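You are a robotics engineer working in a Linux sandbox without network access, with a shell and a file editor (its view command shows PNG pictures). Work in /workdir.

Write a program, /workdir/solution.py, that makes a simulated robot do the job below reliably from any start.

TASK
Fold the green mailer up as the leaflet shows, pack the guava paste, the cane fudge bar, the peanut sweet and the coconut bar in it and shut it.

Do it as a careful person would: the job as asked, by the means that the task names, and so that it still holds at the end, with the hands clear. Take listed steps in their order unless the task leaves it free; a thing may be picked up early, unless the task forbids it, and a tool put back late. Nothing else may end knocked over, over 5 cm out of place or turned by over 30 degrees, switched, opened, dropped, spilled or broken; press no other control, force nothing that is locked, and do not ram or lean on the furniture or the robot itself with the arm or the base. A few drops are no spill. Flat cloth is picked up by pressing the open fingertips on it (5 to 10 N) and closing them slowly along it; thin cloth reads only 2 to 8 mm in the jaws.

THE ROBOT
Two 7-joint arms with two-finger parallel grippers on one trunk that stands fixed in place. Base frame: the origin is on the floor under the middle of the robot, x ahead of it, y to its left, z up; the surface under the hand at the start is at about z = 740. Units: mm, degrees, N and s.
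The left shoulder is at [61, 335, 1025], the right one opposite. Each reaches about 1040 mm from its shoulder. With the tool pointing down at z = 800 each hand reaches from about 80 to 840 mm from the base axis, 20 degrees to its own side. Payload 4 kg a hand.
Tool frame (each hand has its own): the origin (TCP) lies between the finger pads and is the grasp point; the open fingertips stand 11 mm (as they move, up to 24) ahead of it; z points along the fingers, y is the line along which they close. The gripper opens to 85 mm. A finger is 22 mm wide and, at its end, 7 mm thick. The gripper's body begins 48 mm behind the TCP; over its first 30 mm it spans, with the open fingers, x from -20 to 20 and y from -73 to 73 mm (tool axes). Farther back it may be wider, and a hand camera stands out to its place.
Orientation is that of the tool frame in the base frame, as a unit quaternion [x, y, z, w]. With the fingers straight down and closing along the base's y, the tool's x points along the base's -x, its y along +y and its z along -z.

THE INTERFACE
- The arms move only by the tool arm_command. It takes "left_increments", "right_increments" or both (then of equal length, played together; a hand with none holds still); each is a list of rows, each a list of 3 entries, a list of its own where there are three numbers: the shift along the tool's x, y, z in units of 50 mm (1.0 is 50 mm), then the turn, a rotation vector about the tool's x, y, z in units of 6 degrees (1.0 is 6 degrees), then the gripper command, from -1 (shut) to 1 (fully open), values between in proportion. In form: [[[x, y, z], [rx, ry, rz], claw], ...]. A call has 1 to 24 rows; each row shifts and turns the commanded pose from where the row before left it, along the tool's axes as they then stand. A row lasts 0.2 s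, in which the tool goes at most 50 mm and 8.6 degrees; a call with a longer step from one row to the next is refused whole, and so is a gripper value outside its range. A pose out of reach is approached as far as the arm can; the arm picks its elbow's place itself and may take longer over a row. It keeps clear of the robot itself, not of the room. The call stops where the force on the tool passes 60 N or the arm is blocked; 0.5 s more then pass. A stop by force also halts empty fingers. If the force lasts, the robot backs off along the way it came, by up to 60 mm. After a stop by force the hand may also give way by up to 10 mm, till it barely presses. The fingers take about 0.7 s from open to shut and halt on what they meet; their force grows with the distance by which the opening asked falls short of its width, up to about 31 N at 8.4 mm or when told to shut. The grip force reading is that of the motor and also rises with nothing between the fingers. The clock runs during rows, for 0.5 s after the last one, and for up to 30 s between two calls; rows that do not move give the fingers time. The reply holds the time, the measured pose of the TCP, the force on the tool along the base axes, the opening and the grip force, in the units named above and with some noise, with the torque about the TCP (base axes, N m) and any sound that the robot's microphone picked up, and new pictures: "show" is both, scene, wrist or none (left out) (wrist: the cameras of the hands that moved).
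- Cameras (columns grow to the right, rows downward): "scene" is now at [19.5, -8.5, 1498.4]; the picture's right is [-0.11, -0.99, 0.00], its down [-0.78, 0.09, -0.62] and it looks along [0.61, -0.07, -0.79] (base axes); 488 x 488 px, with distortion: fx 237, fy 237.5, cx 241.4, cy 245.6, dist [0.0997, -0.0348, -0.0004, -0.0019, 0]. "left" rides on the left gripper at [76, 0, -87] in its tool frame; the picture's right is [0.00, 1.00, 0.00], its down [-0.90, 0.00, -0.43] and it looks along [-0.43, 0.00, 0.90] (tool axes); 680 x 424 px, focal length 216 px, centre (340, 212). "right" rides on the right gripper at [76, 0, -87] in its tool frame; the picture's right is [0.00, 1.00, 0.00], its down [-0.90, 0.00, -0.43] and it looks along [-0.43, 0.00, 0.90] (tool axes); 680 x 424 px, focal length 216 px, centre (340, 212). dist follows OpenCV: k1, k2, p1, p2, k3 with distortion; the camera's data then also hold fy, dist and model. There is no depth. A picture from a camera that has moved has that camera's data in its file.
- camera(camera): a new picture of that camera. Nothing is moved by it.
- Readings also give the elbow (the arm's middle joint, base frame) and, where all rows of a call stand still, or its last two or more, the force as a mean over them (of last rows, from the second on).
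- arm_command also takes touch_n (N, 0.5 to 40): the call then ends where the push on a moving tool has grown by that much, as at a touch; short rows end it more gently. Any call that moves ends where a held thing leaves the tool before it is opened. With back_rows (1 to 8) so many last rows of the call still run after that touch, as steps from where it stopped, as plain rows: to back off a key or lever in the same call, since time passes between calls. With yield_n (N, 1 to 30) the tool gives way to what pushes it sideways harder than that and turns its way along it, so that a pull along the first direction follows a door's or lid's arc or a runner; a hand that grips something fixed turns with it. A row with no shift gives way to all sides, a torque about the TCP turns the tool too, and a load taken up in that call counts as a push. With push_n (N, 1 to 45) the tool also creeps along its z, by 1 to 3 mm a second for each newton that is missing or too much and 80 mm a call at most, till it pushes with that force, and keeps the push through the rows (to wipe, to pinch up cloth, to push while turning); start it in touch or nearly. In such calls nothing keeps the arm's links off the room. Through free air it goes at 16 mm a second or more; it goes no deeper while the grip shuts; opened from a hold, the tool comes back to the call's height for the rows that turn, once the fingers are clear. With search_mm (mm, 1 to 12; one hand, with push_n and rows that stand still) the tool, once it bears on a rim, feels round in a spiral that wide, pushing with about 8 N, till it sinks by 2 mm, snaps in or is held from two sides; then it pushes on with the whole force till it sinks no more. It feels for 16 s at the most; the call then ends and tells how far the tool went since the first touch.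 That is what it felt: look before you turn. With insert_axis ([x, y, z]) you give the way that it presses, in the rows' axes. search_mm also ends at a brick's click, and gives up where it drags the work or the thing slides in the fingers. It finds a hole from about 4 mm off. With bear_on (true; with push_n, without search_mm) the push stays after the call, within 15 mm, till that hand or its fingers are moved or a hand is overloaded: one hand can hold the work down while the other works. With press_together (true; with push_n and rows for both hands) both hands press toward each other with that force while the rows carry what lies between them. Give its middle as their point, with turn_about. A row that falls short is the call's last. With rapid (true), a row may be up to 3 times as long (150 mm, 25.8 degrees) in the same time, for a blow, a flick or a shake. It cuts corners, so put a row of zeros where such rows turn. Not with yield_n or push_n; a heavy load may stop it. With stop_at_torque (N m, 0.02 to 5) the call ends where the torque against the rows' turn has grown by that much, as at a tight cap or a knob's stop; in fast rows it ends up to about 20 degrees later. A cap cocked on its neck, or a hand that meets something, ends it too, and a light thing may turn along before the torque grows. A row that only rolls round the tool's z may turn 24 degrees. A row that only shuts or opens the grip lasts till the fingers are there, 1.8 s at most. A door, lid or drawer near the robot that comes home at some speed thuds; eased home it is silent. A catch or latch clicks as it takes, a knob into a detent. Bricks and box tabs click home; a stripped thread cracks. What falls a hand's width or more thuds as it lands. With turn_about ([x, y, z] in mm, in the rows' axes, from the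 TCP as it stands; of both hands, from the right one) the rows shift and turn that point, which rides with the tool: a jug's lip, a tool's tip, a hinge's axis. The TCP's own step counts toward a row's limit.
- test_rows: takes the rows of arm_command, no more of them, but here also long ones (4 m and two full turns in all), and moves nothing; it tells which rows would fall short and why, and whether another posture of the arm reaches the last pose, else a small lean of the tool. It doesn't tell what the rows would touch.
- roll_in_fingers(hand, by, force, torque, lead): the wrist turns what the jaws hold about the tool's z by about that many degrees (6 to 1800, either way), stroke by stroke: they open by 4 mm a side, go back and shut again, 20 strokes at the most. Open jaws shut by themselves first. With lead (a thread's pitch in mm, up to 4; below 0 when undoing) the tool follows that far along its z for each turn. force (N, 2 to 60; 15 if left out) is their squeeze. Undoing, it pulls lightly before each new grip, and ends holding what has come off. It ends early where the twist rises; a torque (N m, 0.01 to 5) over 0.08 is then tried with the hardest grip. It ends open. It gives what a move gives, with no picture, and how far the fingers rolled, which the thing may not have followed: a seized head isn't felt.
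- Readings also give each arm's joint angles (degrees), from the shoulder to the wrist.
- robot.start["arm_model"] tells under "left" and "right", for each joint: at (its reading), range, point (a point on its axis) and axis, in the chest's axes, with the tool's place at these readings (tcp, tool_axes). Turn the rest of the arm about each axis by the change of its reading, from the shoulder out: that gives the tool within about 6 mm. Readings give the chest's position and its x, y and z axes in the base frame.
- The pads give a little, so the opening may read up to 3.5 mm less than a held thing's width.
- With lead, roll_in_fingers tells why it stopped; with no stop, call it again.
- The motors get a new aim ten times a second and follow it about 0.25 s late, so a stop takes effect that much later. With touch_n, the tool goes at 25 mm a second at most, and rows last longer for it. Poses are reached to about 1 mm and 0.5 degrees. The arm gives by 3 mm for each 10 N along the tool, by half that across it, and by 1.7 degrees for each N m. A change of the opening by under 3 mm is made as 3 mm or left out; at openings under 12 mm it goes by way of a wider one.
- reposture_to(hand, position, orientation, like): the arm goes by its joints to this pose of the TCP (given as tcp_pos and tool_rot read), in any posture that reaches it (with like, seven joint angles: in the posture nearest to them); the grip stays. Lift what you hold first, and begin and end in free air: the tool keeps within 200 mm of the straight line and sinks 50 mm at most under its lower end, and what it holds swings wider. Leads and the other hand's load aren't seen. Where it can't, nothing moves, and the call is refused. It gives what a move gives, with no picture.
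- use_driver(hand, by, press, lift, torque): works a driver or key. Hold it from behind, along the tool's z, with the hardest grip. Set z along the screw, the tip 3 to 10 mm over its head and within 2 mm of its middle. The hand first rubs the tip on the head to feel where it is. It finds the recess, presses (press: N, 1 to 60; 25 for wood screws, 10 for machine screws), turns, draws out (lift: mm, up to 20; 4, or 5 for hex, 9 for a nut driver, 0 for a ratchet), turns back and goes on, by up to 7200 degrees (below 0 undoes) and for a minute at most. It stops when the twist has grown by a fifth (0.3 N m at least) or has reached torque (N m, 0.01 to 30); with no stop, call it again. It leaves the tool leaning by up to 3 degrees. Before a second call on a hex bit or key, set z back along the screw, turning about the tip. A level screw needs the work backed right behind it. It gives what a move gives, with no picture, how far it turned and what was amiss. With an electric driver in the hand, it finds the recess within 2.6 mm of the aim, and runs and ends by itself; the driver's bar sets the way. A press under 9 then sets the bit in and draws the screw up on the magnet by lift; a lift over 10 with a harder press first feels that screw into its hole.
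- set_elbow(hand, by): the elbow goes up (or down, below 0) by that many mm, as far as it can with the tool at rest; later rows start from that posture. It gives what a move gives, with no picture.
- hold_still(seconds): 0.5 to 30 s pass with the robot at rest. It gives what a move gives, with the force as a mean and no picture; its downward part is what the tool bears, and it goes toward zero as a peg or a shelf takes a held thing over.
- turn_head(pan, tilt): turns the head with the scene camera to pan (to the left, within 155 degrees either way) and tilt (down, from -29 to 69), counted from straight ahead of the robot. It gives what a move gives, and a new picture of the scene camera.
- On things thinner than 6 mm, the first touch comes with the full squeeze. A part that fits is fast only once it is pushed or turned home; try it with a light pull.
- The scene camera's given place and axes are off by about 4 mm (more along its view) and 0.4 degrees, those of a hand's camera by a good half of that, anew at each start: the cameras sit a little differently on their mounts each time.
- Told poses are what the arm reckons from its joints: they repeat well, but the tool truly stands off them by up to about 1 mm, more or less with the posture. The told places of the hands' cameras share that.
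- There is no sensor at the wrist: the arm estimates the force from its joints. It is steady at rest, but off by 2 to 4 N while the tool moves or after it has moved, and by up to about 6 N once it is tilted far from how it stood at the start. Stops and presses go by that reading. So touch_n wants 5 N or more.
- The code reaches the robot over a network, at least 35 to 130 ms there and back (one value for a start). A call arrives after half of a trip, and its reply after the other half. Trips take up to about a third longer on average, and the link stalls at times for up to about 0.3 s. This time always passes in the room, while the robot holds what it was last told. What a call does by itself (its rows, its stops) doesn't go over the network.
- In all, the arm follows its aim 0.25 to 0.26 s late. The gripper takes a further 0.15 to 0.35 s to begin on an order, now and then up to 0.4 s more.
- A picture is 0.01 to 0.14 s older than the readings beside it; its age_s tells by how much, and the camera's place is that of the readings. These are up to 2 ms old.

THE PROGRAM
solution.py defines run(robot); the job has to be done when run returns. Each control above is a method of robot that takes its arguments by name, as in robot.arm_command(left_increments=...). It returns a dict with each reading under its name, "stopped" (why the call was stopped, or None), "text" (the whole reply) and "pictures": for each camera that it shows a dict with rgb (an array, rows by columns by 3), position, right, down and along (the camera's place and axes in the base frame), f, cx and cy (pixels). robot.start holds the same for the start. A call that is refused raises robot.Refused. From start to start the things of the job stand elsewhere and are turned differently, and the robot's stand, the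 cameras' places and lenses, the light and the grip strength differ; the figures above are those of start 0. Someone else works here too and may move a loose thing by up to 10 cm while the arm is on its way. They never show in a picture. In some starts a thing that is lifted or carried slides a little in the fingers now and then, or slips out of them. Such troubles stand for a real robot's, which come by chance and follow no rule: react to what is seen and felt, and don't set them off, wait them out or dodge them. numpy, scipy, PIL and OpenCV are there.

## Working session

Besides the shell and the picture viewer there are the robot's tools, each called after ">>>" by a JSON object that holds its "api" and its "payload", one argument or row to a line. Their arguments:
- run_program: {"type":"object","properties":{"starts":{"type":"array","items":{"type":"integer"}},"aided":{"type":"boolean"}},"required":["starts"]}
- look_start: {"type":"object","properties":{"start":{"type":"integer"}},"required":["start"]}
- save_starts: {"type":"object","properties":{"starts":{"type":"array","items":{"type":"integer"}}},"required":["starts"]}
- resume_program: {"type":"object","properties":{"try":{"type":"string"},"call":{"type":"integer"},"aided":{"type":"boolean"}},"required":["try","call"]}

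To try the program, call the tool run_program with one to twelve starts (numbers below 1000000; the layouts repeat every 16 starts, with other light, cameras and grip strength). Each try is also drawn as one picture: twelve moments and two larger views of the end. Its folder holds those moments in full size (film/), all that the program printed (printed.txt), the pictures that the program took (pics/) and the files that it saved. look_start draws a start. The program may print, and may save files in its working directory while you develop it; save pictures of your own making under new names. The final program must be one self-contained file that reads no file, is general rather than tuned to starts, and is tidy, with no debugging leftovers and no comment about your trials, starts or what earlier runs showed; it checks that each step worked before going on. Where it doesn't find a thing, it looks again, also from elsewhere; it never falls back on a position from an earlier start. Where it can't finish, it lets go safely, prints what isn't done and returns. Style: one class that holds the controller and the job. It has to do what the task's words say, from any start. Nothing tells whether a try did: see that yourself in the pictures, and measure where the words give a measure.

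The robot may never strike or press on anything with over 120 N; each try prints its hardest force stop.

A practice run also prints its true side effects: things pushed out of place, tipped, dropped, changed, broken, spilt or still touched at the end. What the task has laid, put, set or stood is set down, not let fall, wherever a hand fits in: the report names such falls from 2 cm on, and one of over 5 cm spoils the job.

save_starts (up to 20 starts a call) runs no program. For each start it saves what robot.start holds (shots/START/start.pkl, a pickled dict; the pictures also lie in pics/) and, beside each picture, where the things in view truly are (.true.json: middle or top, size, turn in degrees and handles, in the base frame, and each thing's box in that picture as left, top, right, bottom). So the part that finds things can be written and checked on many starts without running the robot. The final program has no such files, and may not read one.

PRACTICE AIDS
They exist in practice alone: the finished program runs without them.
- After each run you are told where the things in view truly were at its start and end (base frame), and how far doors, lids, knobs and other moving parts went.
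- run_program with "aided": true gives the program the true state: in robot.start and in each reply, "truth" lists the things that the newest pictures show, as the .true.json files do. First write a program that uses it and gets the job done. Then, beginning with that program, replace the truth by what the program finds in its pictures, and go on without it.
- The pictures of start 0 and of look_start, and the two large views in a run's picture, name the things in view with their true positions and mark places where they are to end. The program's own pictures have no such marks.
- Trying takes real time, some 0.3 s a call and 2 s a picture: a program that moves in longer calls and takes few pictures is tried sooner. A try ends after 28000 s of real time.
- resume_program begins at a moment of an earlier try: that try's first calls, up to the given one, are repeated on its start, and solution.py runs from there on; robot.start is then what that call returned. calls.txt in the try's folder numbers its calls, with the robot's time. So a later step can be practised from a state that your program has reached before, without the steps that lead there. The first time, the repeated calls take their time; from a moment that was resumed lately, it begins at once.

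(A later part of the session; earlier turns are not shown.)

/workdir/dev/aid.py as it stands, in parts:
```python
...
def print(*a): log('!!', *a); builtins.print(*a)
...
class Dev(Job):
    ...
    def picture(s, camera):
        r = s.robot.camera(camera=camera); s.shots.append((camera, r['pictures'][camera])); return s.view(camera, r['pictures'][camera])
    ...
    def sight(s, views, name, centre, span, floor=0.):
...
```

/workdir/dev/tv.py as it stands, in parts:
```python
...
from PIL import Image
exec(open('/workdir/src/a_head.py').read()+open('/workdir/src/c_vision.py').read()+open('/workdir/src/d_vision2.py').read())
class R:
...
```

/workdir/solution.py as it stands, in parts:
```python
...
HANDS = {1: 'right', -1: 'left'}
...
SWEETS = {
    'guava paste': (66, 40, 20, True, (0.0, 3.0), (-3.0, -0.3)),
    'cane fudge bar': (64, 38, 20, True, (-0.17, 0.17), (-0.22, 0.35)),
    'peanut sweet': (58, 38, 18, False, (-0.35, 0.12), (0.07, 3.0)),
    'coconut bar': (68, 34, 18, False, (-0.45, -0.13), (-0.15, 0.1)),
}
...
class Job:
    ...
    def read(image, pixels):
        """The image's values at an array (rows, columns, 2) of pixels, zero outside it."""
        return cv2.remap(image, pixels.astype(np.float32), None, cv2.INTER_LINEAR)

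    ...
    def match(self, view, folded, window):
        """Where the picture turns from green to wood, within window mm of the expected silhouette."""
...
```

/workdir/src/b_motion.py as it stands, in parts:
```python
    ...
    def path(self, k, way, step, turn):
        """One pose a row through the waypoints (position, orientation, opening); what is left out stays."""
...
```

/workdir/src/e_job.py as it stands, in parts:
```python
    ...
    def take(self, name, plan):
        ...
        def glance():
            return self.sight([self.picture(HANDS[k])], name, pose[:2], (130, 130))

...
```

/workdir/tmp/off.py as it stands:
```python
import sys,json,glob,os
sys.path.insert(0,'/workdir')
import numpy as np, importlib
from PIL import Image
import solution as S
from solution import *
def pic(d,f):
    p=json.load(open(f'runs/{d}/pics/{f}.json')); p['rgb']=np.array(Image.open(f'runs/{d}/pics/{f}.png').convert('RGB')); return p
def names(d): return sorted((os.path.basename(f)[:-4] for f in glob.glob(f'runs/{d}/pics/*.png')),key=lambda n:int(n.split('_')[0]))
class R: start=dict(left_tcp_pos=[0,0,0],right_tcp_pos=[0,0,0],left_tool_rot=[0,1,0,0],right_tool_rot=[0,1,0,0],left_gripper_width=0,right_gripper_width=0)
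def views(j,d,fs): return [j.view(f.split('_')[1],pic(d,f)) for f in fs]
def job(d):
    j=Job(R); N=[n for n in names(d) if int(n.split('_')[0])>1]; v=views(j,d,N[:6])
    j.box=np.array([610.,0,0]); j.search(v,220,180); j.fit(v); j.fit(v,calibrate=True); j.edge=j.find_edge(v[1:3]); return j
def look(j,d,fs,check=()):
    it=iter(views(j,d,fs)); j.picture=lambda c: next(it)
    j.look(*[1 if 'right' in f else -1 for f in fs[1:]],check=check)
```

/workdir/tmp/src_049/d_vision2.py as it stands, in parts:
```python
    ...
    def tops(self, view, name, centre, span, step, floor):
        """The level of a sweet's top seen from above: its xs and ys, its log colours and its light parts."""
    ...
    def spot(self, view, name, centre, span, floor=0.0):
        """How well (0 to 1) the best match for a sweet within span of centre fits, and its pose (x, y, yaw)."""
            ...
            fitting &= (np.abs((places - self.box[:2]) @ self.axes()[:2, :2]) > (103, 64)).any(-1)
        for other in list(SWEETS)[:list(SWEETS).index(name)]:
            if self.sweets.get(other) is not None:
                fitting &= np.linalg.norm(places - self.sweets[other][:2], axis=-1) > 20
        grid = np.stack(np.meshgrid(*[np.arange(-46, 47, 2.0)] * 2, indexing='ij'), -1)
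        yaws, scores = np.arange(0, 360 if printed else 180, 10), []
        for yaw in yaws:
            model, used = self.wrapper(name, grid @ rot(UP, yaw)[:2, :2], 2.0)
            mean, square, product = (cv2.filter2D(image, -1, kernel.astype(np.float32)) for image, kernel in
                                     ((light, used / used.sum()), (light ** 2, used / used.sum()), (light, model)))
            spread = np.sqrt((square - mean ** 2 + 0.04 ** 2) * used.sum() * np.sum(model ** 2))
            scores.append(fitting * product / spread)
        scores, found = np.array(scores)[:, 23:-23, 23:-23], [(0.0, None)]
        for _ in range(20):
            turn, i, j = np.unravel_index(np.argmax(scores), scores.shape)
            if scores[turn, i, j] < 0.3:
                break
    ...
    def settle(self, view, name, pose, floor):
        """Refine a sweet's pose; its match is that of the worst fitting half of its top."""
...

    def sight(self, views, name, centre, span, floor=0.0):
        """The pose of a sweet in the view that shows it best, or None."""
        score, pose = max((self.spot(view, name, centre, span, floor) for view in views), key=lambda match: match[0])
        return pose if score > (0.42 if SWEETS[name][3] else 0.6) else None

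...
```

```bash
cd /workdir && cat > tmp/u1.py <<'EOF'
import sys; sys.path.insert(0,'tmp')
from off import *
d='064_start203'
j=job(d); print(j.gains)
name='guava paste'
true=np.array([833,140,-118.])
for f in ['008_left','014_left','027_left','029_left','033_left','048_left','056_left','058_left','062_left','674_left','676_left','679_left','682_left']:
    v=views(j,d,[f])[0]
    s,p=j.spot(v,name,true[:2],(130,130))
    best=max((j.settle(v,name,true+[0,0,a],0) for a in (0,180)),key=lambda m:m[0])
    xs,ys,top,light=j.tops(v,name,true[:2],(46,46),2,0)
    tint=(cv2.blur(top,(13,13))-np.log(v['table']+10))@[[1,-1],[-1,2],[0,-1]]
    print(f,round(s,2),None if p is None else p.round(1),'| settle',round(best[0],2),best[1].round(1),'tint',tint[23,23].round(2),'top',np.exp(cv2.blur(top,(13,13))[23,23]).round(),'table',v['table'].round())
EOF
time python3 tmp/u1.py; cat tmp/fp.py; echo ----; cat tmp/fp2.py; echo ---; cat tmp/t44.py
```

```text
{'scene': array([1.003634 , 1.       , 1.0686451], dtype=float32), 'left': array([0.98116636, 1.        , 1.0776707 ], dtype=float32), 'right': array([0.94979393, 1.        , 1.1165987 ], dtype=float32)}
008_left 0.64 [832.8 141.8 242.1] | settle 0.64 [ 832.8  141.8 -117.8] tint [ 0.34 -0.58] top [218. 118. 116.] table [132.  99.  74.]
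014_left 0.0 None | settle 0.54 [ 833.3  141.6 -117.7] tint [-0.06 -0.22] top [258. 209. 211.] table [152. 114.  85.]
027_left 0.0 None | settle 0.54 [ 833.9  139.8 -117.8] tint [-0.12 -0.18] top [243. 209. 212.] table [144. 107.  78.]
029_left 0.0 None | settle 0.51 [ 834.5  140.8 -117.7] tint [-0.1  -0.19] top [258. 217. 220.] table [160. 119.  87.]
033_left 0.33 [839.6 137.3  62.2] | settle 0.65 [ 833.4  140.3 -117.7] tint [-0.  -0.3] top [255. 194. 196.] table [154. 114.  83.]
048_left 0.0 None | settle 0.55 [ 833.2  141.6 -117.8] tint [-0.04 -0.24] top [248. 197. 199.] table [143. 107.  80.]
056_left 0.0 None | settle 0.55 [ 834.   139.6 -118. ] tint [-0.15 -0.16] top [258. 226. 230.] table [157. 116.  84.]
058_left 0.0 None | settle 0.53 [ 834.2  140.7 -117.9] tint [-0.08 -0.21] top [246. 202. 205.] table [148. 110.  81.]
062_left 0.34 [839.1 137.1  61.7] | settle 0.67 [ 833.1  140.1 -118.2] tint [-0.  -0.3] top [232. 175. 178.] table [137. 101.  73.]
674_left 0.0 None | settle 0.55 [ 833.9  139.6 -117.9] tint [-0.15 -0.15] top [258. 227. 231.] table [158. 117.  85.]
676_left 0.35 [833.8 126.1  61. ] | settle 0.5 [ 834.3  141.2 -117.9] tint [-0.07 -0.23] top [249. 204. 207.] table [150. 112.  82.]
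679_left 0.28 [839.5 137.5  62.1] | settle 0.66 [ 833.3  140.4 -117.9] tint [-0.  -0.3] top [249. 188. 190.] table [149. 110.  80.]
682_left 0.45 [834.1 140.1 242.1] | settle 0.45 [ 834.1  140.1 -117.8] tint [ 0.23 -0.53] top [225. 135. 136.] table [155. 114.  82.]
# table search on pictures with all sweets packed: any match is a false one
import sys; sys.path.insert(0,'tmp')
from off import *
from multiprocessing import Pool
def one(d):
    j=job(d); N=names(d); R_=[n for n in N if 'right' in n][-2]; i=int(R_.split('_')[0]); fs=[f'{i-1}_scene',R_,f'{i+1}_left']
    j.box=np.array([592.,0,-88.5]); j.angles.update(front=89,back=89); j.packed=list(SWEETS)
    for k in HANDS: j.set_side(k,90,90,90); j.angles['front ear',k]=j.angles['back ear',k]=90
    try: look(j,d,fs)
    except Exception as e: return d,str(e)
    V=views(j,d,fs[1:]+[[n for n in N if 'right' in n][-3]])
    return d,[(n[:5],round(float(s),2),None if p is None else np.round(p[:2]).tolist()) for n in SWEETS for s,p in [max((j.spot(v,n,(j.edge[0]+260,0),(240,560)) for v in V),key=lambda m:m[0])] if s>0.25]
ds=[os.path.basename(d) for r in ('033','043') for d in sorted(glob.glob(f'runs/{r}_start*'))]
with Pool(6) as P:
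    for r in P.imap(one,ds): print(r,flush=True)
----
# survey views: true match and best false match (true sweets masked)
import sys; sys.path.insert(0,'tmp')
from off import *
from multiprocessing import Pool
def one(d):
    j=job(d); N=[n for n in names(d) if int(n.split('_')[0])>1][:6]; V=views(j,d,[n for n in N if 'scene' not in n]); out=[]
    A=((j.edge[0]+260,0),(240,560))
    for n in SWEETS:
        r=[j.spot(v,n,*A) for v in V]; s,p=max(r,key=lambda m:m[0]); j.sweets[n]=p; out.append((n[:5],[round(float(x[0]),2) for x in r if x[1] is not None and np.linalg.norm(x[1][:2]-p[:2])<15]))
    for v in V:
        for p in j.sweets.values():
            px=j.project(v,np.array([[p[0]+a,p[1]+b,TABLE+h] for a in(-42,42) for b in(-42,42) for h in(0,20)]))
            if (px[1]>10).all(): cv2.fillConvexPoly(v['rgb'],cv2.convexHull(px[0].astype(np.int32)),[float(c) for c in v['table']])
    return d,out[2:],[(n[:5],round(float(s),2),None if p is None else np.round(p[:2]).tolist()) for n in list(SWEETS)[2:] for s,p in [max((j.spot(v,n,*A) for v in V),key=lambda m:m[0])]]
ds=[os.path.basename(d) for r in ('033','043') for d in sorted(glob.glob(f'runs/{r}_start*'))]
with Pool(2) as P:
    for r in P.imap(one,ds): print(*r,flush=True)
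---
import sys; sys.path.insert(0,'tmp')
import t41, importlib
from t41 import *
import solution_048 as O
N=t41.S
from multiprocessing import Pool
def one(d):
    cv2.setNumThreads(1)
    out=[]
    for M in (O,N):
        t41.S=M
        r,J,groups,pic=setup(d[5:])
        full=[g for g in groups if len(g)==3]
        views=[J.view(c,pic(g[c])) for g in full[:2] for c in M.CAMERAS]
        J.edge=J.find_edge(views[1:3])
        s=f"{d[-3:]} box {J.box.round(1)} edge {J.edge[0]:.1f},{J.edge[1]:.3f}"
        for name in M.SWEETS:
            sc,p=max((J.spot(v,name,(J.edge[0]+260,0),(240,560)) for v in views if v['camera']!='scene'),key=lambda m:m[0])
            J.sweets[name]=p
            s+=f" | {sc:.2f} {None if p is None else p.round().astype(int)}"
        out.append(s)
    return '\n'.join(out)
with Pool(6) as P:
    for s in P.imap(one,sorted(glob.glob('runs/04[678]_*'))): print(s)
real	0m4.850s
user	0m4.655s
sys	0m0.350s
```

```bash
cd /workdir && python3 - <<'EOF'
p='src/d_vision2.py'; s=open(p).read()
old='''    def sight(self, views, name, centre, span, floor=0.0):
        """The pose of a sweet in the view that shows it best, or None."""
        score, pose = max((self.spot(view, name, centre, span, floor) for view in views), key=lambda match: match[0])
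'''
new='''    def sight(self, views, name, centre, span, floor=0.0, expected=None):
        """The pose of a sweet in the view that shows it best, or None.

        At the expected pose its shape and print alone count, as glare can wash its colour out.
        """
        matches = [self.spot(view, name, centre, span, floor) for view in views]
        if expected is not None:
            matches += [self.settle(view, name, expected + [0, 0, yaw], floor) for view in views for yaw in (0, 180)]
        score, pose = max(matches, key=lambda match: match[0])
'''
assert old in s; open(p,'w').write(s.replace(old,new))
p='src/e_job.py'; s=open(p).read()
old="return self.sight([self.picture(HANDS[k])], name, pose[:2], (130, 130))"
assert s.count(old)==1; open(p,'w').write(s.replace(old,old[:-1]+", expected=pose)"))
EOF
./mk.sh && diff solution.py tmp/solution_057.py; grep -n "def sight" -A6 dev/aid.py
cat > tmp/u2.py <<'EOF'
import sys; sys.path.insert(0,'tmp')
from off import *
from multiprocessing import Pool
def one(d):
    cv2.setNumThreads(1)
    rng=np.random.default_rng(0)
    j=job(d); N=names(d); nums={int(n.split('_')[0]):n for n in N}
    solo=[n for n in N if 'scene' not in n and not any('scene' in nums.get(int(n.split('_')[0])-i,'') for i in (1,2)) and int(n.split('_')[0])>1]
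    out=[]
    for f in solo[:40]:
        v=views(j,d,[f])[0]
        c=v['place']+v['axes'][2]*(760-v['place'][2])/v['axes'][2][2]
        if abs(c[1])<120: continue
        for name in SWEETS:
            s,p=j.spot(v,name,c[:2],(60,60))
            if s<(0.42 if SWEETS[name][3] else 0.6): continue
            e=p+rng.normal(0,[2,2,2])
            s2,p2=max((j.settle(v,name,e+[0,0,a],0) for a in (0,180)),key=lambda m:m[0])
            dev=np.linalg.norm(p2[:2]-p[:2]) if s2>s else 0
            false=[]
            for _ in range(5):
                r,a=rng.uniform(8,100),rng.uniform(0,6.3)
                e=p+[r*np.cos(a),r*np.sin(a),rng.uniform(-25,25)]
                s3,p3=max((j.settle(v,name,e+[0,0,a],0) for a in (0,180)),key=lambda m:m[0])
                if np.linalg.norm(p3[:2]-p[:2])>3: false.append((round(s3,2),round(np.linalg.norm(p3[:2]-p[:2]))))
            out.append((d[-3:],f,name,s,s2,dev,max(false) if false else (0,0)))
    return out
ds=[os.path.basename(d) for r in ('058','064') for d in sorted(glob.glob(f'runs/{r}_start*'))]
with Pool(2) as P: A=[x for r in P.imap(one,ds) for x in r]
for name in SWEETS:
    B=[x for x in A if x[2]==name]
    s=np.array([x[3] for x in B]); s2=np.array([x[4] for x in B]); dev=np.array([x[5] for x in B])
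    print(name,len(B),'strict min/med',s.min().round(2),np.median(s).round(2),'exp',s2.min().round(2),np.median(s2).round(2),'dev max',dev.max().round(2))
    print('   worst false',[(x[0],x[1],x[6],round(x[3],2)) for x in sorted(B,key=lambda x:-x[6][0])[:5]])
    print('   big dev',[(x[0],x[1],round(x[3],2),round(x[4],2),round(x[5],1)) for x in B if x[5]>0.7])
EOF
time timeout 560 python3 tmp/u2.py 2>&1 | sed 's/np.float64//g; s/np.float32//g'
```

```text
573,581c573,575
<     def sight(self, views, name, centre, span, floor=0.0, expected=None):
<         """The pose of a sweet in the view that shows it best, or None.
< 
<         At the expected pose its shape and print alone count, as glare can wash its colour out.
<         """
<         matches = [self.spot(view, name, centre, span, floor) for view in views]
<         if expected is not None:
<             matches += [self.settle(view, name, expected + [0, 0, yaw], floor) for view in views for yaw in (0, 180)]
<         score, pose = max(matches, key=lambda match: match[0])
---
>     def sight(self, views, name, centre, span, floor=0.0):
>         """The pose of a sweet in the view that shows it best, or None."""
>         score, pose = max((self.spot(view, name, centre, span, floor) for view in views), key=lambda match: match[0])
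740c734
<             return self.sight([self.picture(HANDS[k])], name, pose[:2], (130, 130), expected=pose)
---
>             return self.sight([self.picture(HANDS[k])], name, pose[:2], (130, 130))
62:    def sight(s, views, name, centre, span, floor=0.):
63-        best = max((s.spot(v, name, centre, span, floor) for v in views), key=lambda m: m[0]); t = s.robot.truth.get(name); p = best[1]
64-        if s.sur: return np.array([*t['centre'][:2], t['yaw']], float) if (np.abs(np.array(t['centre'][:2]) - centre) <= span).all() else None
65-        spot = s.spot; s.spot = lambda *a: best
66-        try: out = super().sight(views[:1], name, centre, span, floor)
67-        finally: del s.spot
68-        log(f'  sight#{s.nlook}', name[:5], f'{best[0]:.2f}', 'NONE' if out is None else '', '' if p is None else f'{p[0]:.0f},{p[1]:.0f},{p[2]:.0f}' + (f" err {p[0] - t['centre'][0]:.1f},{p[1] - t['centre'][1]:.1f},{wrap(p[2] - t['yaw'], 180):.0f} z{t['centre'][2]:.0f}" if t else ''))
guava paste 86 strict min/med 0.54 0.74 exp 0.49 0.75 dev max 0.32
   worst false [('182', '362_left', ((0.65), 129), (0.72)), ('184', '026_left', ((0.51), 10), (0.81)), ('197', '301_left', ((0.44), 6), (0.83)), ('194', '276_left', ((0.41), 7), (0.73)), ('194', '278_left', ((0.4), 5), (0.74))]
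   big dev []
cane fudge bar 104 strict min/med 0.49 0.78 exp 0.32 0.77 dev max 0.34
   worst false [('205', '025_left', ((0.48), 138), (0.81)), ('197', '027_left', ((0.47), 5), (0.69)), ('191', '339_left', ((0.46), 12), (0.8)), ('190', '258_left', ((0.45), 6), (0.68)), ('191', '026_left', ((0.45), 5), (0.8))]
   big dev []
peanut sweet 72 strict min/med 0.64 0.87 exp 0.63 0.87 dev max 0.15
   worst false [('185', '046_right', ((0.74), 3), (0.79)), ('194', '036_right', ((0.73), 4), (0.9)), ('195', '043_right', ((0.71), 3), (0.8)), ('197', '371_right', ((0.69), 8), (0.86)), ('186', '289_right', ((0.68), 5), (0.92))]
   big dev []
coconut bar 73 strict min/med 0.66 0.92 exp 0.66 0.92 dev max 0.48
   worst false [('188', '035_right', ((0.83), 4), (0.95)), ('204', '045_right', ((0.81), 4), (0.94)), ('192', '402_right', ((0.78), 3), (0.9)), ('191', '392_right', ((0.74), 4), (0.83)), ('185', '365_right', ((0.73), 5), (0.82))]
   big dev []
real	2m9.413s
user	4m9.978s
sys	0m4.937s
```

```bash
cd /workdir && cat > tmp/u3.py <<'EOF'
import sys; sys.path.insert(0,'tmp')
from off import *
d='064_start203'
j=job(d); name='guava paste'; e=np.array([832.8,141.8,242.1])
N=names(d); nums={int(n.split('_')[0]):n for n in N}
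solo=[n for n in N if 'left' in n and 20<int(n.split('_')[0])<683 and not any('scene' in nums.get(int(n.split('_')[0])-i,'') for i in (1,2))]
r=[j.sight(views(j,d,[f]),name,e[:2],(130,130),expected=e) for f in solo]
ok=np.array([p for p in r if p is not None]); print(len(solo),len(ok),ok.min(0).round(1),ok.max(0).round(1))
EOF
python3 tmp/u3.py; python3 -m pyflakes solution.py 2>/dev/null; awk 'length>120' solution.py | wc -l; cp solution.py tmp/solution_065.py
```

```text
82 80 [833.  139.4 241.8] [834.6 141.2 242.6]
0
```

View /workdir/tmp/m_064_before.png

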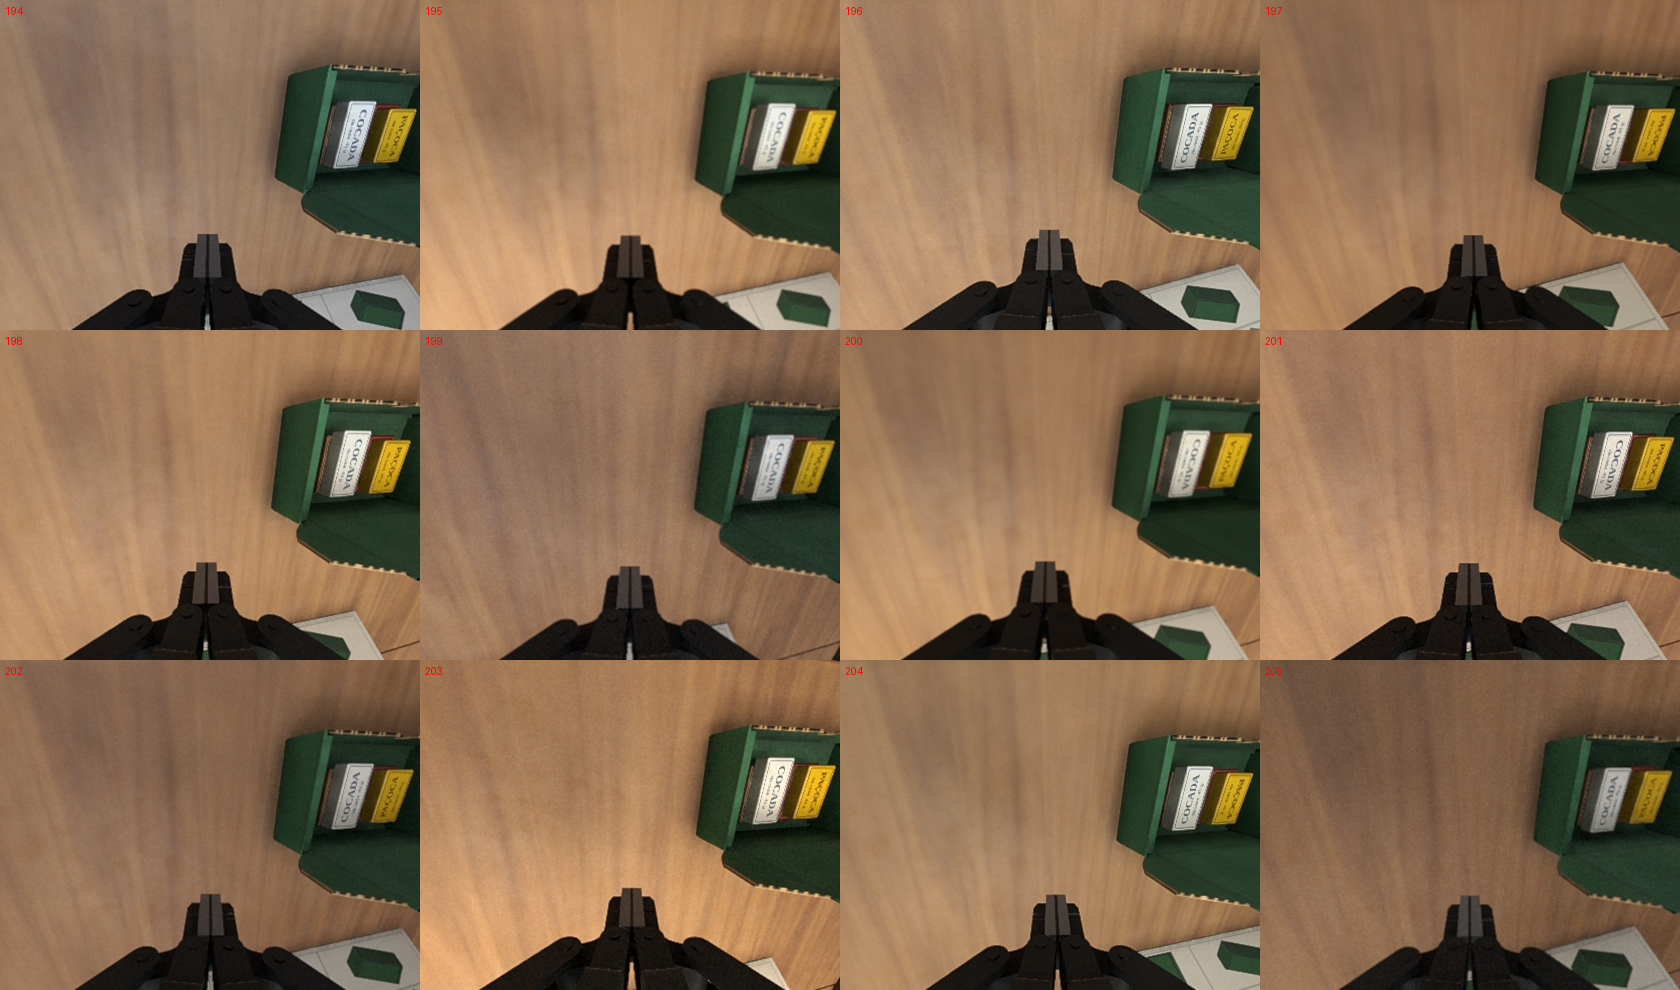

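>>> {"api": "run_program", "payload": {
  "starts": [203,206,207,208,209,210,211,212,213,214,215,219]
}}

```text
start 203: the program ran to its end; ended at 739 s after 429 calls; force stops 0; side effects: none; picture: runs/065_start203/film.png
truly, at the start (base frame, mm): green mailer middle [570.0, -106.0, 741.0], turned -111.0 degrees; guava paste middle [833.0, 140.0, 750.0], turned -118.0 degrees; green mailer inside top [574.0, -107.0, 743.0], turned -111.0 degrees; cane fudge bar middle [632.0, 192.0, 750.0], turned -99.0 degrees; peanut sweet middle [635.0, -471.0, 749.0], turned -76.0 degrees; coconut bar middle [829.0, -419.0, 749.0], turned 19.0 degrees; green mailer left front ear middle [535.0, 30.0, 741.0], turned to -0.0 degrees (shut 90.0, open 0.0); green mailer left inner wall middle [638.0, 68.0, 741.0], turned to 0.0 degrees (shut 90.0, open 0.0); green mailer left wall top middle [626.0, 39.0, 741.0], turned to 0.0 degrees (shut 90.0, open 0.0); green mailer left outer wall middle [615.0, 8.0, 741.0], turned to -0.0 degrees (shut 90.0, open 0.0); green mailer right inner wall middle [503.0, -280.0, 741.0], turned to 0.0 degrees (shut 90.0, open 0.0); green mailer front wall middle [493.0, -76.0, 741.0], turned to 0.0 degrees (shut 90.0, open 0.0); green mailer right wall top middle [514.0, -250.0, 741.0], turned to 0.0 degrees (shut 90.0, open 0.0); green mailer left back ear middle [688.0, -29.0, 741.0], turned to 0.0 degrees (shut 90.0, open 0.0); green mailer right outer wall middle [526.0, -220.0, 741.0], turned to -0.0 degrees (shut 90.0, open 0.0); green mailer right front ear middle [453.0, -182.0, 741.0], turned to -0.0 degrees (shut 90.0, open 0.0)
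truly, at the end (base frame, mm): green mailer left wall top middle [591.0, 85.0, 800.0], turned to 89.1 degrees (shut 90.0, open 0.0); green mailer right wall top middle [598.0, -95.0, 800.0], turned to 85.3 degrees (shut 90.0, open 0.0); green mailer left outer wall middle [591.0, 89.0, 771.0], turned to 89.5 degrees (shut 90.0, open 0.0); green mailer left lid wing middle [593.0, 78.0, 776.0], turned to 88.9 degrees (shut 90.0, open 0.0); green mailer right outer wall middle [598.0, -98.0, 771.0], turned to 89.5 degrees (shut 90.0, open 0.0); green mailer left inner wall middle [592.0, 82.0, 771.0], turned to 90.2 degrees (shut 90.0, open 0.0); green mailer right lid wing middle [599.0, -87.0, 776.0], turned to 88.9 degrees (shut 90.0, open 0.0); green mailer right inner wall middle [598.0, -91.0, 772.0], turned to 94.0 degrees (shut 90.0, open 0.0); green mailer lid middle [595.0, -5.0, 797.0], turned to 91.5 degrees (shut 90.0, open 0.0); green mailer back wall middle [648.0, -3.0, 771.0], turned to 91.0 degrees (shut 90.0, open 0.0); green mailer front wall middle [541.0, -7.0, 770.0], turned to 89.3 degrees (shut 90.0, open 0.0); green mailer tuck flap middle [544.0, -7.0, 769.0], turned to 88.1 degrees (shut 90.0, open 0.0)
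truly, parts that move: green mailer left front ear turns from 90 (shut) to 0 (open) degrees: -0 at the start, -23.8 to 169.9 on the way, 89.5 at the end; green mailer left inner wall turns from 90 (shut) to 0 (open) degrees: 0 at the start, 0 to 109.9 on the way, 90.2 at the end; green mailer left wall top turns from 90 (shut) to 0 (open) degrees: 0 at the start, 0 to 93.3 on the way, 89.1 at the end; green mailer left outer wall turns from 90 (shut) to 0 (open) degrees: -0 at the start, -0 to 90.5 on the way, 89.5 at the end; green mailer right inner wall turns from 90 (shut) to 0 (open) degrees: 0 at the start, 0 to 108.3 on the way, 94 at the end; green mailer front wall turns from 90 (shut) to 0 (open) degrees: 0 at the start, -2.7 to 144.9 on the way, 89.3 at the end; green mailer right wall top turns from 90 (shut) to 0 (open) degrees: 0 at the start, 0 to 99.1 on the way, 85.3 at the end; green mailer left back ear turns from 90 (shut) to 0 (open) degrees: 0 at the start, -25.2 to 171.7 on the way, 89.5 at the end
The mailer is folded, packed and shut.

start 206: the program ran to its end; ended at 700 s after 398 calls; force stops 0; side effects: none; picture: runs/065_start206/film.png
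truly, at the start (base frame, mm): green mailer middle [588.0, -120.0, 741.0], turned -85.0 degrees; guava paste middle [763.0, 356.0, 750.0], turned 135.0 degrees; green mailer inside top [592.0, -120.0, 743.0], turned -85.0 degrees; cane fudge bar middle [690.0, 219.0, 750.0], turned 77.0 degrees; peanut sweet middle [570.0, -425.0, 749.0], turned -34.0 degrees; coconut bar middle [772.0, -330.0, 749.0], turned -166.0 degrees; green mailer right inner wall middle [603.0, -306.0, 741.0], turned to 0.0 degrees (shut 90.0, open 0.0); green mailer right wall top middle [600.0, -274.0, 741.0], turned to 0.0 degrees (shut 90.0, open 0.0); green mailer right front ear middle [516.0, -240.0, 741.0], turned to -0.0 degrees (shut 90.0, open 0.0); green mailer right outer wall middle [598.0, -242.0, 741.0], turned to -0.0 degrees (shut 90.0, open 0.0); green mailer right back ear middle [678.0, -227.0, 741.0], turned to 0.0 degrees (shut 90.0, open 0.0); green mailer front wall middle [505.0, -127.0, 741.0], turned to 0.0 degrees (shut 90.0, open 0.0); green mailer back wall middle [670.0, -113.0, 741.0], turned to -0.0 degrees (shut 90.0, open 0.0); green mailer left inner wall middle [572.0, 66.0, 741.0], turned to 0.0 degrees (shut 90.0, open 0.0); green mailer right lid wing middle [761.0, -209.0, 741.0], turned to 0.0 degrees (shut 90.0, open 0.0); green mailer left wall top middle [575.0, 34.0, 741.0], turned to 0.0 degrees (shut 90.0, open 0.0)
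truly, at the end (base frame, mm): green mailer right wall top middle [597.0, -90.0, 800.0], turned to 88.0 degrees (shut 90.0, open 0.0); green mailer left wall top middle [592.0, 90.0, 800.0], turned to 87.0 degrees (shut 90.0, open 0.0); green mailer right outer wall middle [598.0, -93.0, 771.0], turned to 89.5 degrees (shut 90.0, open 0.0); green mailer left outer wall middle [592.0, 94.0, 771.0], turned to 89.5 degrees (shut 90.0, open 0.0); green mailer right lid wing middle [598.0, -82.0, 776.0], turned to 88.9 degrees (shut 90.0, open 0.0); green mailer left lid wing middle [593.0, 83.0, 776.0], turned to 88.9 degrees (shut 90.0, open 0.0); green mailer right inner wall middle [597.0, -86.0, 771.0], turned to 91.3 degrees (shut 90.0, open 0.0); green mailer left inner wall middle [592.0, 87.0, 771.0], turned to 92.3 degrees (shut 90.0, open 0.0); green mailer lid middle [595.0, 0.0, 797.0], turned to 91.5 degrees (shut 90.0, open 0.0); green mailer back wall middle [648.0, 2.0, 771.0], turned to 91.0 degrees (shut 90.0, open 0.0); green mailer front wall middle [540.0, -1.0, 770.0], turned to 89.3 degrees (shut 90.0, open 0.0); green mailer tuck flap middle [543.0, -1.0, 769.0], turned to 88.0 degrees (shut 90.0, open 0.0)
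truly, parts that move: green mailer right inner wall turns from 90 (shut) to 0 (open) degrees: 0 at the start, 0 to 109 on the way, 91.3 at the end; green mailer right wall top turns from 90 (shut) to 0 (open) degrees: 0 at the start, 0 to 98.5 on the way, 88 at the end; green mailer right front ear turns from 90 (shut) to 0 (open) degrees: -0 at the start, -22.6 to 171.5 on the way, 89.5 at the end; green mailer right outer wall turns from 90 (shut) to 0 (open) degrees: -0 at the start, -0 to 90.4 on the way, 89.5 at the end; green mailer right back ear turns from 90 (shut) to 0 (open) degrees: 0 at the start, -27.7 to 168.6 on the way, 89.5 at the end; green mailer front wall turns from 90 (shut) to 0 (open) degrees: 0 at the start, -2.7 to 144.4 on the way, 89.3 at the end; green mailer back wall turns from 90 (shut) to 0 (open) degrees: -0 at the start, -0.4 to 146.2 on the way, 91 at the end; green mailer left inner wall turns from 90 (shut) to 0 (open) degrees: 0 at the start, 0 to 108.7 on the way, 92.3 at the end
The mailer is folded, packed and shut.

start 207: the program ran to its end; ended at 664 s after 391 calls; force stops 0; side effects: none; picture: runs/065_start207/film.png
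truly, at the start (base frame, mm): green mailer middle [541.0, 6.0, 741.0], turned -79.0 degrees; guava paste middle [537.0, 399.0, 750.0], turned -30.0 degrees; green mailer inside top [545.0, 7.0, 743.0], turned -79.0 degrees; cane fudge bar middle [763.0, 331.0, 750.0], turned 125.0 degrees; peanut sweet middle [688.0, -266.0, 749.0], turned -7.0 degrees; coconut bar middle [482.0, -349.0, 749.0], turned 2.0 degrees; green mailer left inner wall middle [505.0, 189.0, 741.0], turned to 0.0 degrees (shut 90.0, open 0.0); green mailer left wall top middle [511.0, 158.0, 741.0], turned to 0.0 degrees (shut 90.0, open 0.0); green mailer left outer wall middle [518.0, 126.0, 741.0], turned to -0.0 degrees (shut 90.0, open 0.0); green mailer left back ear middle [599.0, 133.0, 741.0], turned to 0.0 degrees (shut 90.0, open 0.0); green mailer left front ear middle [439.0, 102.0, 741.0], turned to -0.0 degrees (shut 90.0, open 0.0); green mailer left lid wing middle [683.0, 139.0, 741.0], turned to 0.0 degrees (shut 90.0, open 0.0); green mailer right inner wall middle [577.0, -177.0, 741.0], turned to 0.0 degrees (shut 90.0, open 0.0); green mailer right front ear middle [483.0, -121.0, 741.0], turned to -0.0 degrees (shut 90.0, open 0.0); green mailer right wall top middle [571.0, -146.0, 741.0], turned to 0.0 degrees (shut 90.0, open 0.0); green mailer back wall middle [623.0, 22.0, 741.0], turned to -0.0 degrees (shut 90.0, open 0.0)
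truly, at the end (base frame, mm): green mailer right wall top middle [593.0, -89.0, 799.0], turned to 90.7 degrees (shut 90.0, open 0.0); green mailer left wall top middle [588.0, 91.0, 799.0], turned to 91.5 degrees (shut 90.0, open 0.0); green mailer right outer wall middle [594.0, -93.0, 771.0], turned to 89.5 degrees (shut 90.0, open 0.0); green mailer left outer wall middle [588.0, 94.0, 771.0], turned to 89.5 degrees (shut 90.0, open 0.0); green mailer right lid wing middle [594.0, -82.0, 776.0], turned to 88.9 degrees (shut 90.0, open 0.0); green mailer left lid wing middle [590.0, 83.0, 776.0], turned to 88.9 degrees (shut 90.0, open 0.0); green mailer right inner wall middle [593.0, -86.0, 771.0], turned to 88.6 degrees (shut 90.0, open 0.0); green mailer left inner wall middle [589.0, 87.0, 771.0], turned to 87.8 degrees (shut 90.0, open 0.0); green mailer lid middle [591.0, 1.0, 797.0], turned to 91.5 degrees (shut 90.0, open 0.0); green mailer back wall middle [644.0, 2.0, 771.0], turned to 91.0 degrees (shut 90.0, open 0.0); green mailer front wall middle [537.0, -1.0, 770.0], turned to 89.3 degrees (shut 90.0, open 0.0); green mailer tuck flap middle [540.0, -1.0, 769.0], turned to 88.0 degrees (shut 90.0, open 0.0); clothes brush middle [560.0, -620.0, 755.0], turned -82.0 degrees
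truly, parts that move: green mailer left inner wall turns from 90 (shut) to 0 (open) degrees: 0 at the start, 0 to 108.8 on the way, 87.8 at the end; green mailer left wall top turns from 90 (shut) to 0 (open) degrees: 0 at the start, 0 to 96.9 on the way, 91.5 at the end; green mailer left outer wall turns from 90 (shut) to 0 (open) degrees: -0 at the start, -0 to 90.6 on the way, 89.5 at the end; green mailer left back ear turns from 90 (shut) to 0 (open) degrees: 0 at the start, -27.9 to 169.8 on the way, 89.5 at the end; green mailer left front ear turns from 90 (shut) to 0 (open) degrees: -0 at the start, -26.3 to 171.8 on the way, 89.5 at the end; green mailer left lid wing turns from 90 (shut) to 0 (open) degrees: 0 at the start, -0.5 to 92.8 on the way, 88.9 at the end; green mailer right inner wall turns from 90 (shut) to 0 (open) degrees: 0 at the start, 0 to 106.2 on the way, 88.6 at the end; green mailer right front ear turns from 90 (shut) to 0 (open) degrees: -0 at the start, -26.3 to 171.3 on the way, 89.5 at the end
The mailer is folded, packed and shut.

start 208: the program ran to its end; ended at 680 s after 442 calls; force stops 0; side effects: none; picture: runs/065_start208/film.png
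truly, at the start (base frame, mm): green mailer middle [631.0, -127.0, 741.0], turned 7.0 degrees; guava paste middle [753.0, 183.0, 750.0], turned -165.0 degrees; green mailer inside top [630.0, -123.0, 743.0], turned 7.0 degrees; cane fudge bar middle [512.0, 288.0, 750.0], turned -14.0 degrees; peanut sweet middle [563.0, -464.0, 749.0], turned 140.0 degrees; coconut bar middle [684.0, -409.0, 749.0], turned 142.0 degrees; green mailer tuck flap middle [599.0, 113.0, 741.0], turned to -0.0 degrees (shut 90.0, open 0.0); green mailer left lid wing middle [507.0, 23.0, 741.0], turned to 0.0 degrees (shut 90.0, open 0.0); green mailer lid middle [610.0, 36.0, 741.0], turned to -0.0 degrees (shut 90.0, open 0.0); green mailer left back ear middle [508.0, -61.0, 741.0], turned to 0.0 degrees (shut 90.0, open 0.0); green mailer back wall middle [620.0, -45.0, 741.0], turned to -0.0 degrees (shut 90.0, open 0.0); green mailer right lid wing middle [712.0, 50.0, 741.0], turned to 0.0 degrees (shut 90.0, open 0.0); green mailer left front ear middle [529.0, -223.0, 741.0], turned to -0.0 degrees (shut 90.0, open 0.0); green mailer left inner wall middle [446.0, -151.0, 741.0], turned to 0.0 degrees (shut 90.0, open 0.0); green mailer right back ear middle [733.0, -31.0, 741.0], turned to 0.0 degrees (shut 90.0, open 0.0); green mailer left outer wall middle [510.0, -143.0, 741.0], turned to -0.0 degrees (shut 90.0, open 0.0)
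truly, at the end (base frame, mm): green mailer left wall top middle [592.0, 91.0, 800.0], turned to 90.1 degrees (shut 90.0, open 0.0); green mailer right wall top middle [599.0, -89.0, 799.0], turned to 93.8 degrees (shut 90.0, open 0.0); green mailer left outer wall middle [592.0, 95.0, 771.0], turned to 89.5 degrees (shut 90.0, open 0.0); green mailer right outer wall middle [599.0, -92.0, 771.0], turned to 89.5 degrees (shut 90.0, open 0.0); green mailer left lid wing middle [593.0, 83.0, 776.0], turned to 88.9 degrees (shut 90.0, open 0.0); green mailer right lid wing middle [599.0, -81.0, 776.0], turned to 88.9 degrees (shut 90.0, open 0.0); green mailer left inner wall middle [592.0, 87.0, 771.0], turned to 89.2 degrees (shut 90.0, open 0.0); green mailer right inner wall middle [599.0, -85.0, 771.0], turned to 85.5 degrees (shut 90.0, open 0.0); green mailer lid middle [596.0, 1.0, 797.0], turned to 91.5 degrees (shut 90.0, open 0.0); green mailer back wall middle [649.0, 3.0, 771.0], turned to 91.0 degrees (shut 90.0, open 0.0); green mailer front wall middle [541.0, -1.0, 770.0], turned to 89.3 degrees (shut 90.0, open 0.0); green mailer tuck flap middle [544.0, -1.0, 769.0], turned to 88.0 degrees (shut 90.0, open 0.0); leaflet middle [959.0, -110.0, 873.0], turned -90.0 degrees
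truly, parts that move: green mailer tuck flap turns from 90 (shut) to 0 (open) degrees: -0 at the start, -1.4 to 113.2 on the way, 88 at the end; green mailer left lid wing turns from 90 (shut) to 0 (open) degrees: 0 at the start, -0.7 to 92.9 on the way, 88.9 at the end; green mailer lid turns from 90 (shut) to 0 (open) degrees: -0 at the start, -9.8 to 91.5 on the way, 91.5 at the end; green mailer left back ear turns from 90 (shut) to 0 (open) degrees: 0 at the start, -25.2 to 169.1 on the way, 89.5 at the end; green mailer back wall turns from 90 (shut) to 0 (open) degrees: -0 at the start, -0.3 to 145.3 on the way, 91 at the end; green mailer right lid wing turns from 90 (shut) to 0 (open) degrees: 0 at the start, 0 to 92.6 on the way, 88.9 at the end; green mailer left front ear turns from 90 (shut) to 0 (open) degrees: -0 at the start, -27.9 to 171 on the way, 89.5 at the end; green mailer left inner wall turns from 90 (shut) to 0 (open) degrees: 0 at the start, 0 to 109 on the way, 89.2 at the end
The mailer is folded, packed and shut.

start 209: the program ran to its end; ended at 679 s after 381 calls; force stops 0; side effects: none; picture: runs/065_start209/film.png
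truly, at the start (base frame, mm): green mailer middle [523.0, 14.0, 741.0], turned -86.0 degrees; guava paste middle [560.0, 278.0, 750.0], turned 100.0 degrees; green mailer inside top [527.0, 14.0, 743.0], turned -86.0 degrees; cane fudge bar middle [724.0, 351.0, 750.0], turned 107.0 degrees; peanut sweet middle [515.0, -383.0, 749.0], turned 11.0 degrees; coconut bar middle [612.0, -312.0, 749.0], turned -70.0 degrees; green mailer right inner wall middle [537.0, -172.0, 741.0], turned to 0.0 degrees (shut 90.0, open 0.0); green mailer right wall top middle [535.0, -141.0, 741.0], turned to 0.0 degrees (shut 90.0, open 0.0); green mailer right outer wall middle [532.0, -108.0, 741.0], turned to -0.0 degrees (shut 90.0, open 0.0); green mailer left front ear middle [433.0, 121.0, 741.0], turned to -0.0 degrees (shut 90.0, open 0.0); green mailer right front ear middle [450.0, -106.0, 741.0], turned to -0.0 degrees (shut 90.0, open 0.0); green mailer left wall top middle [511.0, 168.0, 741.0], turned to 0.0 degrees (shut 90.0, open 0.0); green mailer left outer wall middle [514.0, 136.0, 741.0], turned to -0.0 degrees (shut 90.0, open 0.0); green mailer left inner wall middle [509.0, 200.0, 741.0], turned to 0.0 degrees (shut 90.0, open 0.0); green mailer right back ear middle [613.0, -93.0, 741.0], turned to 0.0 degrees (shut 90.0, open 0.0); green mailer front wall middle [440.0, 8.0, 741.0], turned to 0.0 degrees (shut 90.0, open 0.0)
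truly, at the end (base frame, mm): green mailer right wall top middle [596.0, -91.0, 799.0], turned to 90.5 degrees (shut 90.0, open 0.0); green mailer left wall top middle [590.0, 89.0, 800.0], turned to 87.2 degrees (shut 90.0, open 0.0); green mailer right outer wall middle [596.0, -95.0, 771.0], turned to 89.5 degrees (shut 90.0, open 0.0); green mailer left outer wall middle [589.0, 92.0, 771.0], turned to 89.5 degrees (shut 90.0, open 0.0); green mailer right lid wing middle [597.0, -83.0, 776.0], turned to 88.9 degrees (shut 90.0, open 0.0); green mailer left lid wing middle [591.0, 81.0, 776.0], turned to 88.9 degrees (shut 90.0, open 0.0); green mailer right inner wall middle [596.0, -87.0, 771.0], turned to 88.8 degrees (shut 90.0, open 0.0); green mailer left inner wall middle [590.0, 85.0, 771.0], turned to 92.1 degrees (shut 90.0, open 0.0); green mailer lid middle [593.0, -1.0, 797.0], turned to 91.5 degrees (shut 90.0, open 0.0); green mailer back wall middle [646.0, 1.0, 771.0], turned to 91.0 degrees (shut 90.0, open 0.0); green mailer front wall middle [539.0, -3.0, 770.0], turned to 89.3 degrees (shut 90.0, open 0.0); green mailer tuck flap middle [542.0, -3.0, 769.0], turned to 88.0 degrees (shut 90.0, open 0.0); clothes brush middle [560.0, -620.0, 755.0], turned -82.0 degrees
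truly, parts that move: green mailer right inner wall turns from 90 (shut) to 0 (open) degrees: 0 at the start, 0 to 107.1 on the way, 88.8 at the end; green mailer right wall top turns from 90 (shut) to 0 (open) degrees: 0 at the start, 0 to 99.2 on the way, 90.5 at the end; green mailer right outer wall turns from 90 (shut) to 0 (open) degrees: -0 at the start, -0 to 90.4 on the way, 89.5 at the end; green mailer left front ear turns from 90 (shut) to 0 (open) degrees: -0 at the start, -26.9 to 171 on the way, 89.5 at the end; green mailer right front ear turns from 90 (shut) to 0 (open) degrees: -0 at the start, -26.9 to 169.7 on the way, 89.5 at the end; green mailer left wall top turns from 90 (shut) to 0 (open) degrees: 0 at the start, 0 to 96.6 on the way, 87.2 at the end; green mailer left outer wall turns from 90 (shut) to 0 (open) degrees: -0 at the start, -0 to 90.5 on the way, 89.5 at the end; green mailer left inner wall turns from 90 (shut) to 0 (open) degrees: 0 at the start, 0 to 109.2 on the way, 92.1 at the end
The mailer is folded, packed and shut.

start 210: the program ran to its end; ended at 711 s after 405 calls; force stops 0; side effects: none; picture: runs/065_start210/film.png
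truly, at the start (base frame, mm): green mailer middle [568.0, 10.0, 741.0], turned -103.0 degrees; guava paste middle [513.0, 286.0, 750.0], turned 119.0 degrees; green mailer inside top [572.0, 9.0, 743.0], turned -103.0 degrees; cane fudge bar middle [716.0, 413.0, 750.0], turned -156.0 degrees; peanut sweet middle [746.0, -202.0, 749.0], turned -146.0 degrees; coconut bar middle [655.0, -416.0, 749.0], turned -84.0 degrees; green mailer right inner wall middle [526.0, -172.0, 741.0], turned to 0.0 degrees (shut 90.0, open 0.0); green mailer right wall top middle [533.0, -141.0, 741.0], turned to 0.0 degrees (shut 90.0, open 0.0); green mailer right outer wall middle [541.0, -109.0, 741.0], turned to -0.0 degrees (shut 90.0, open 0.0); green mailer right front ear middle [463.0, -82.0, 741.0], turned to -0.0 degrees (shut 90.0, open 0.0); green mailer right back ear middle [622.0, -119.0, 741.0], turned to 0.0 degrees (shut 90.0, open 0.0); green mailer left front ear middle [515.0, 139.0, 741.0], turned to -0.0 degrees (shut 90.0, open 0.0); green mailer left wall top middle [603.0, 161.0, 741.0], turned to 0.0 degrees (shut 90.0, open 0.0); green mailer left inner wall middle [611.0, 192.0, 741.0], turned to 0.0 degrees (shut 90.0, open 0.0); green mailer left outer wall middle [596.0, 130.0, 741.0], turned to -0.0 degrees (shut 90.0, open 0.0); green mailer right lid wing middle [706.0, -128.0, 741.0], turned to 0.0 degrees (shut 90.0, open 0.0)
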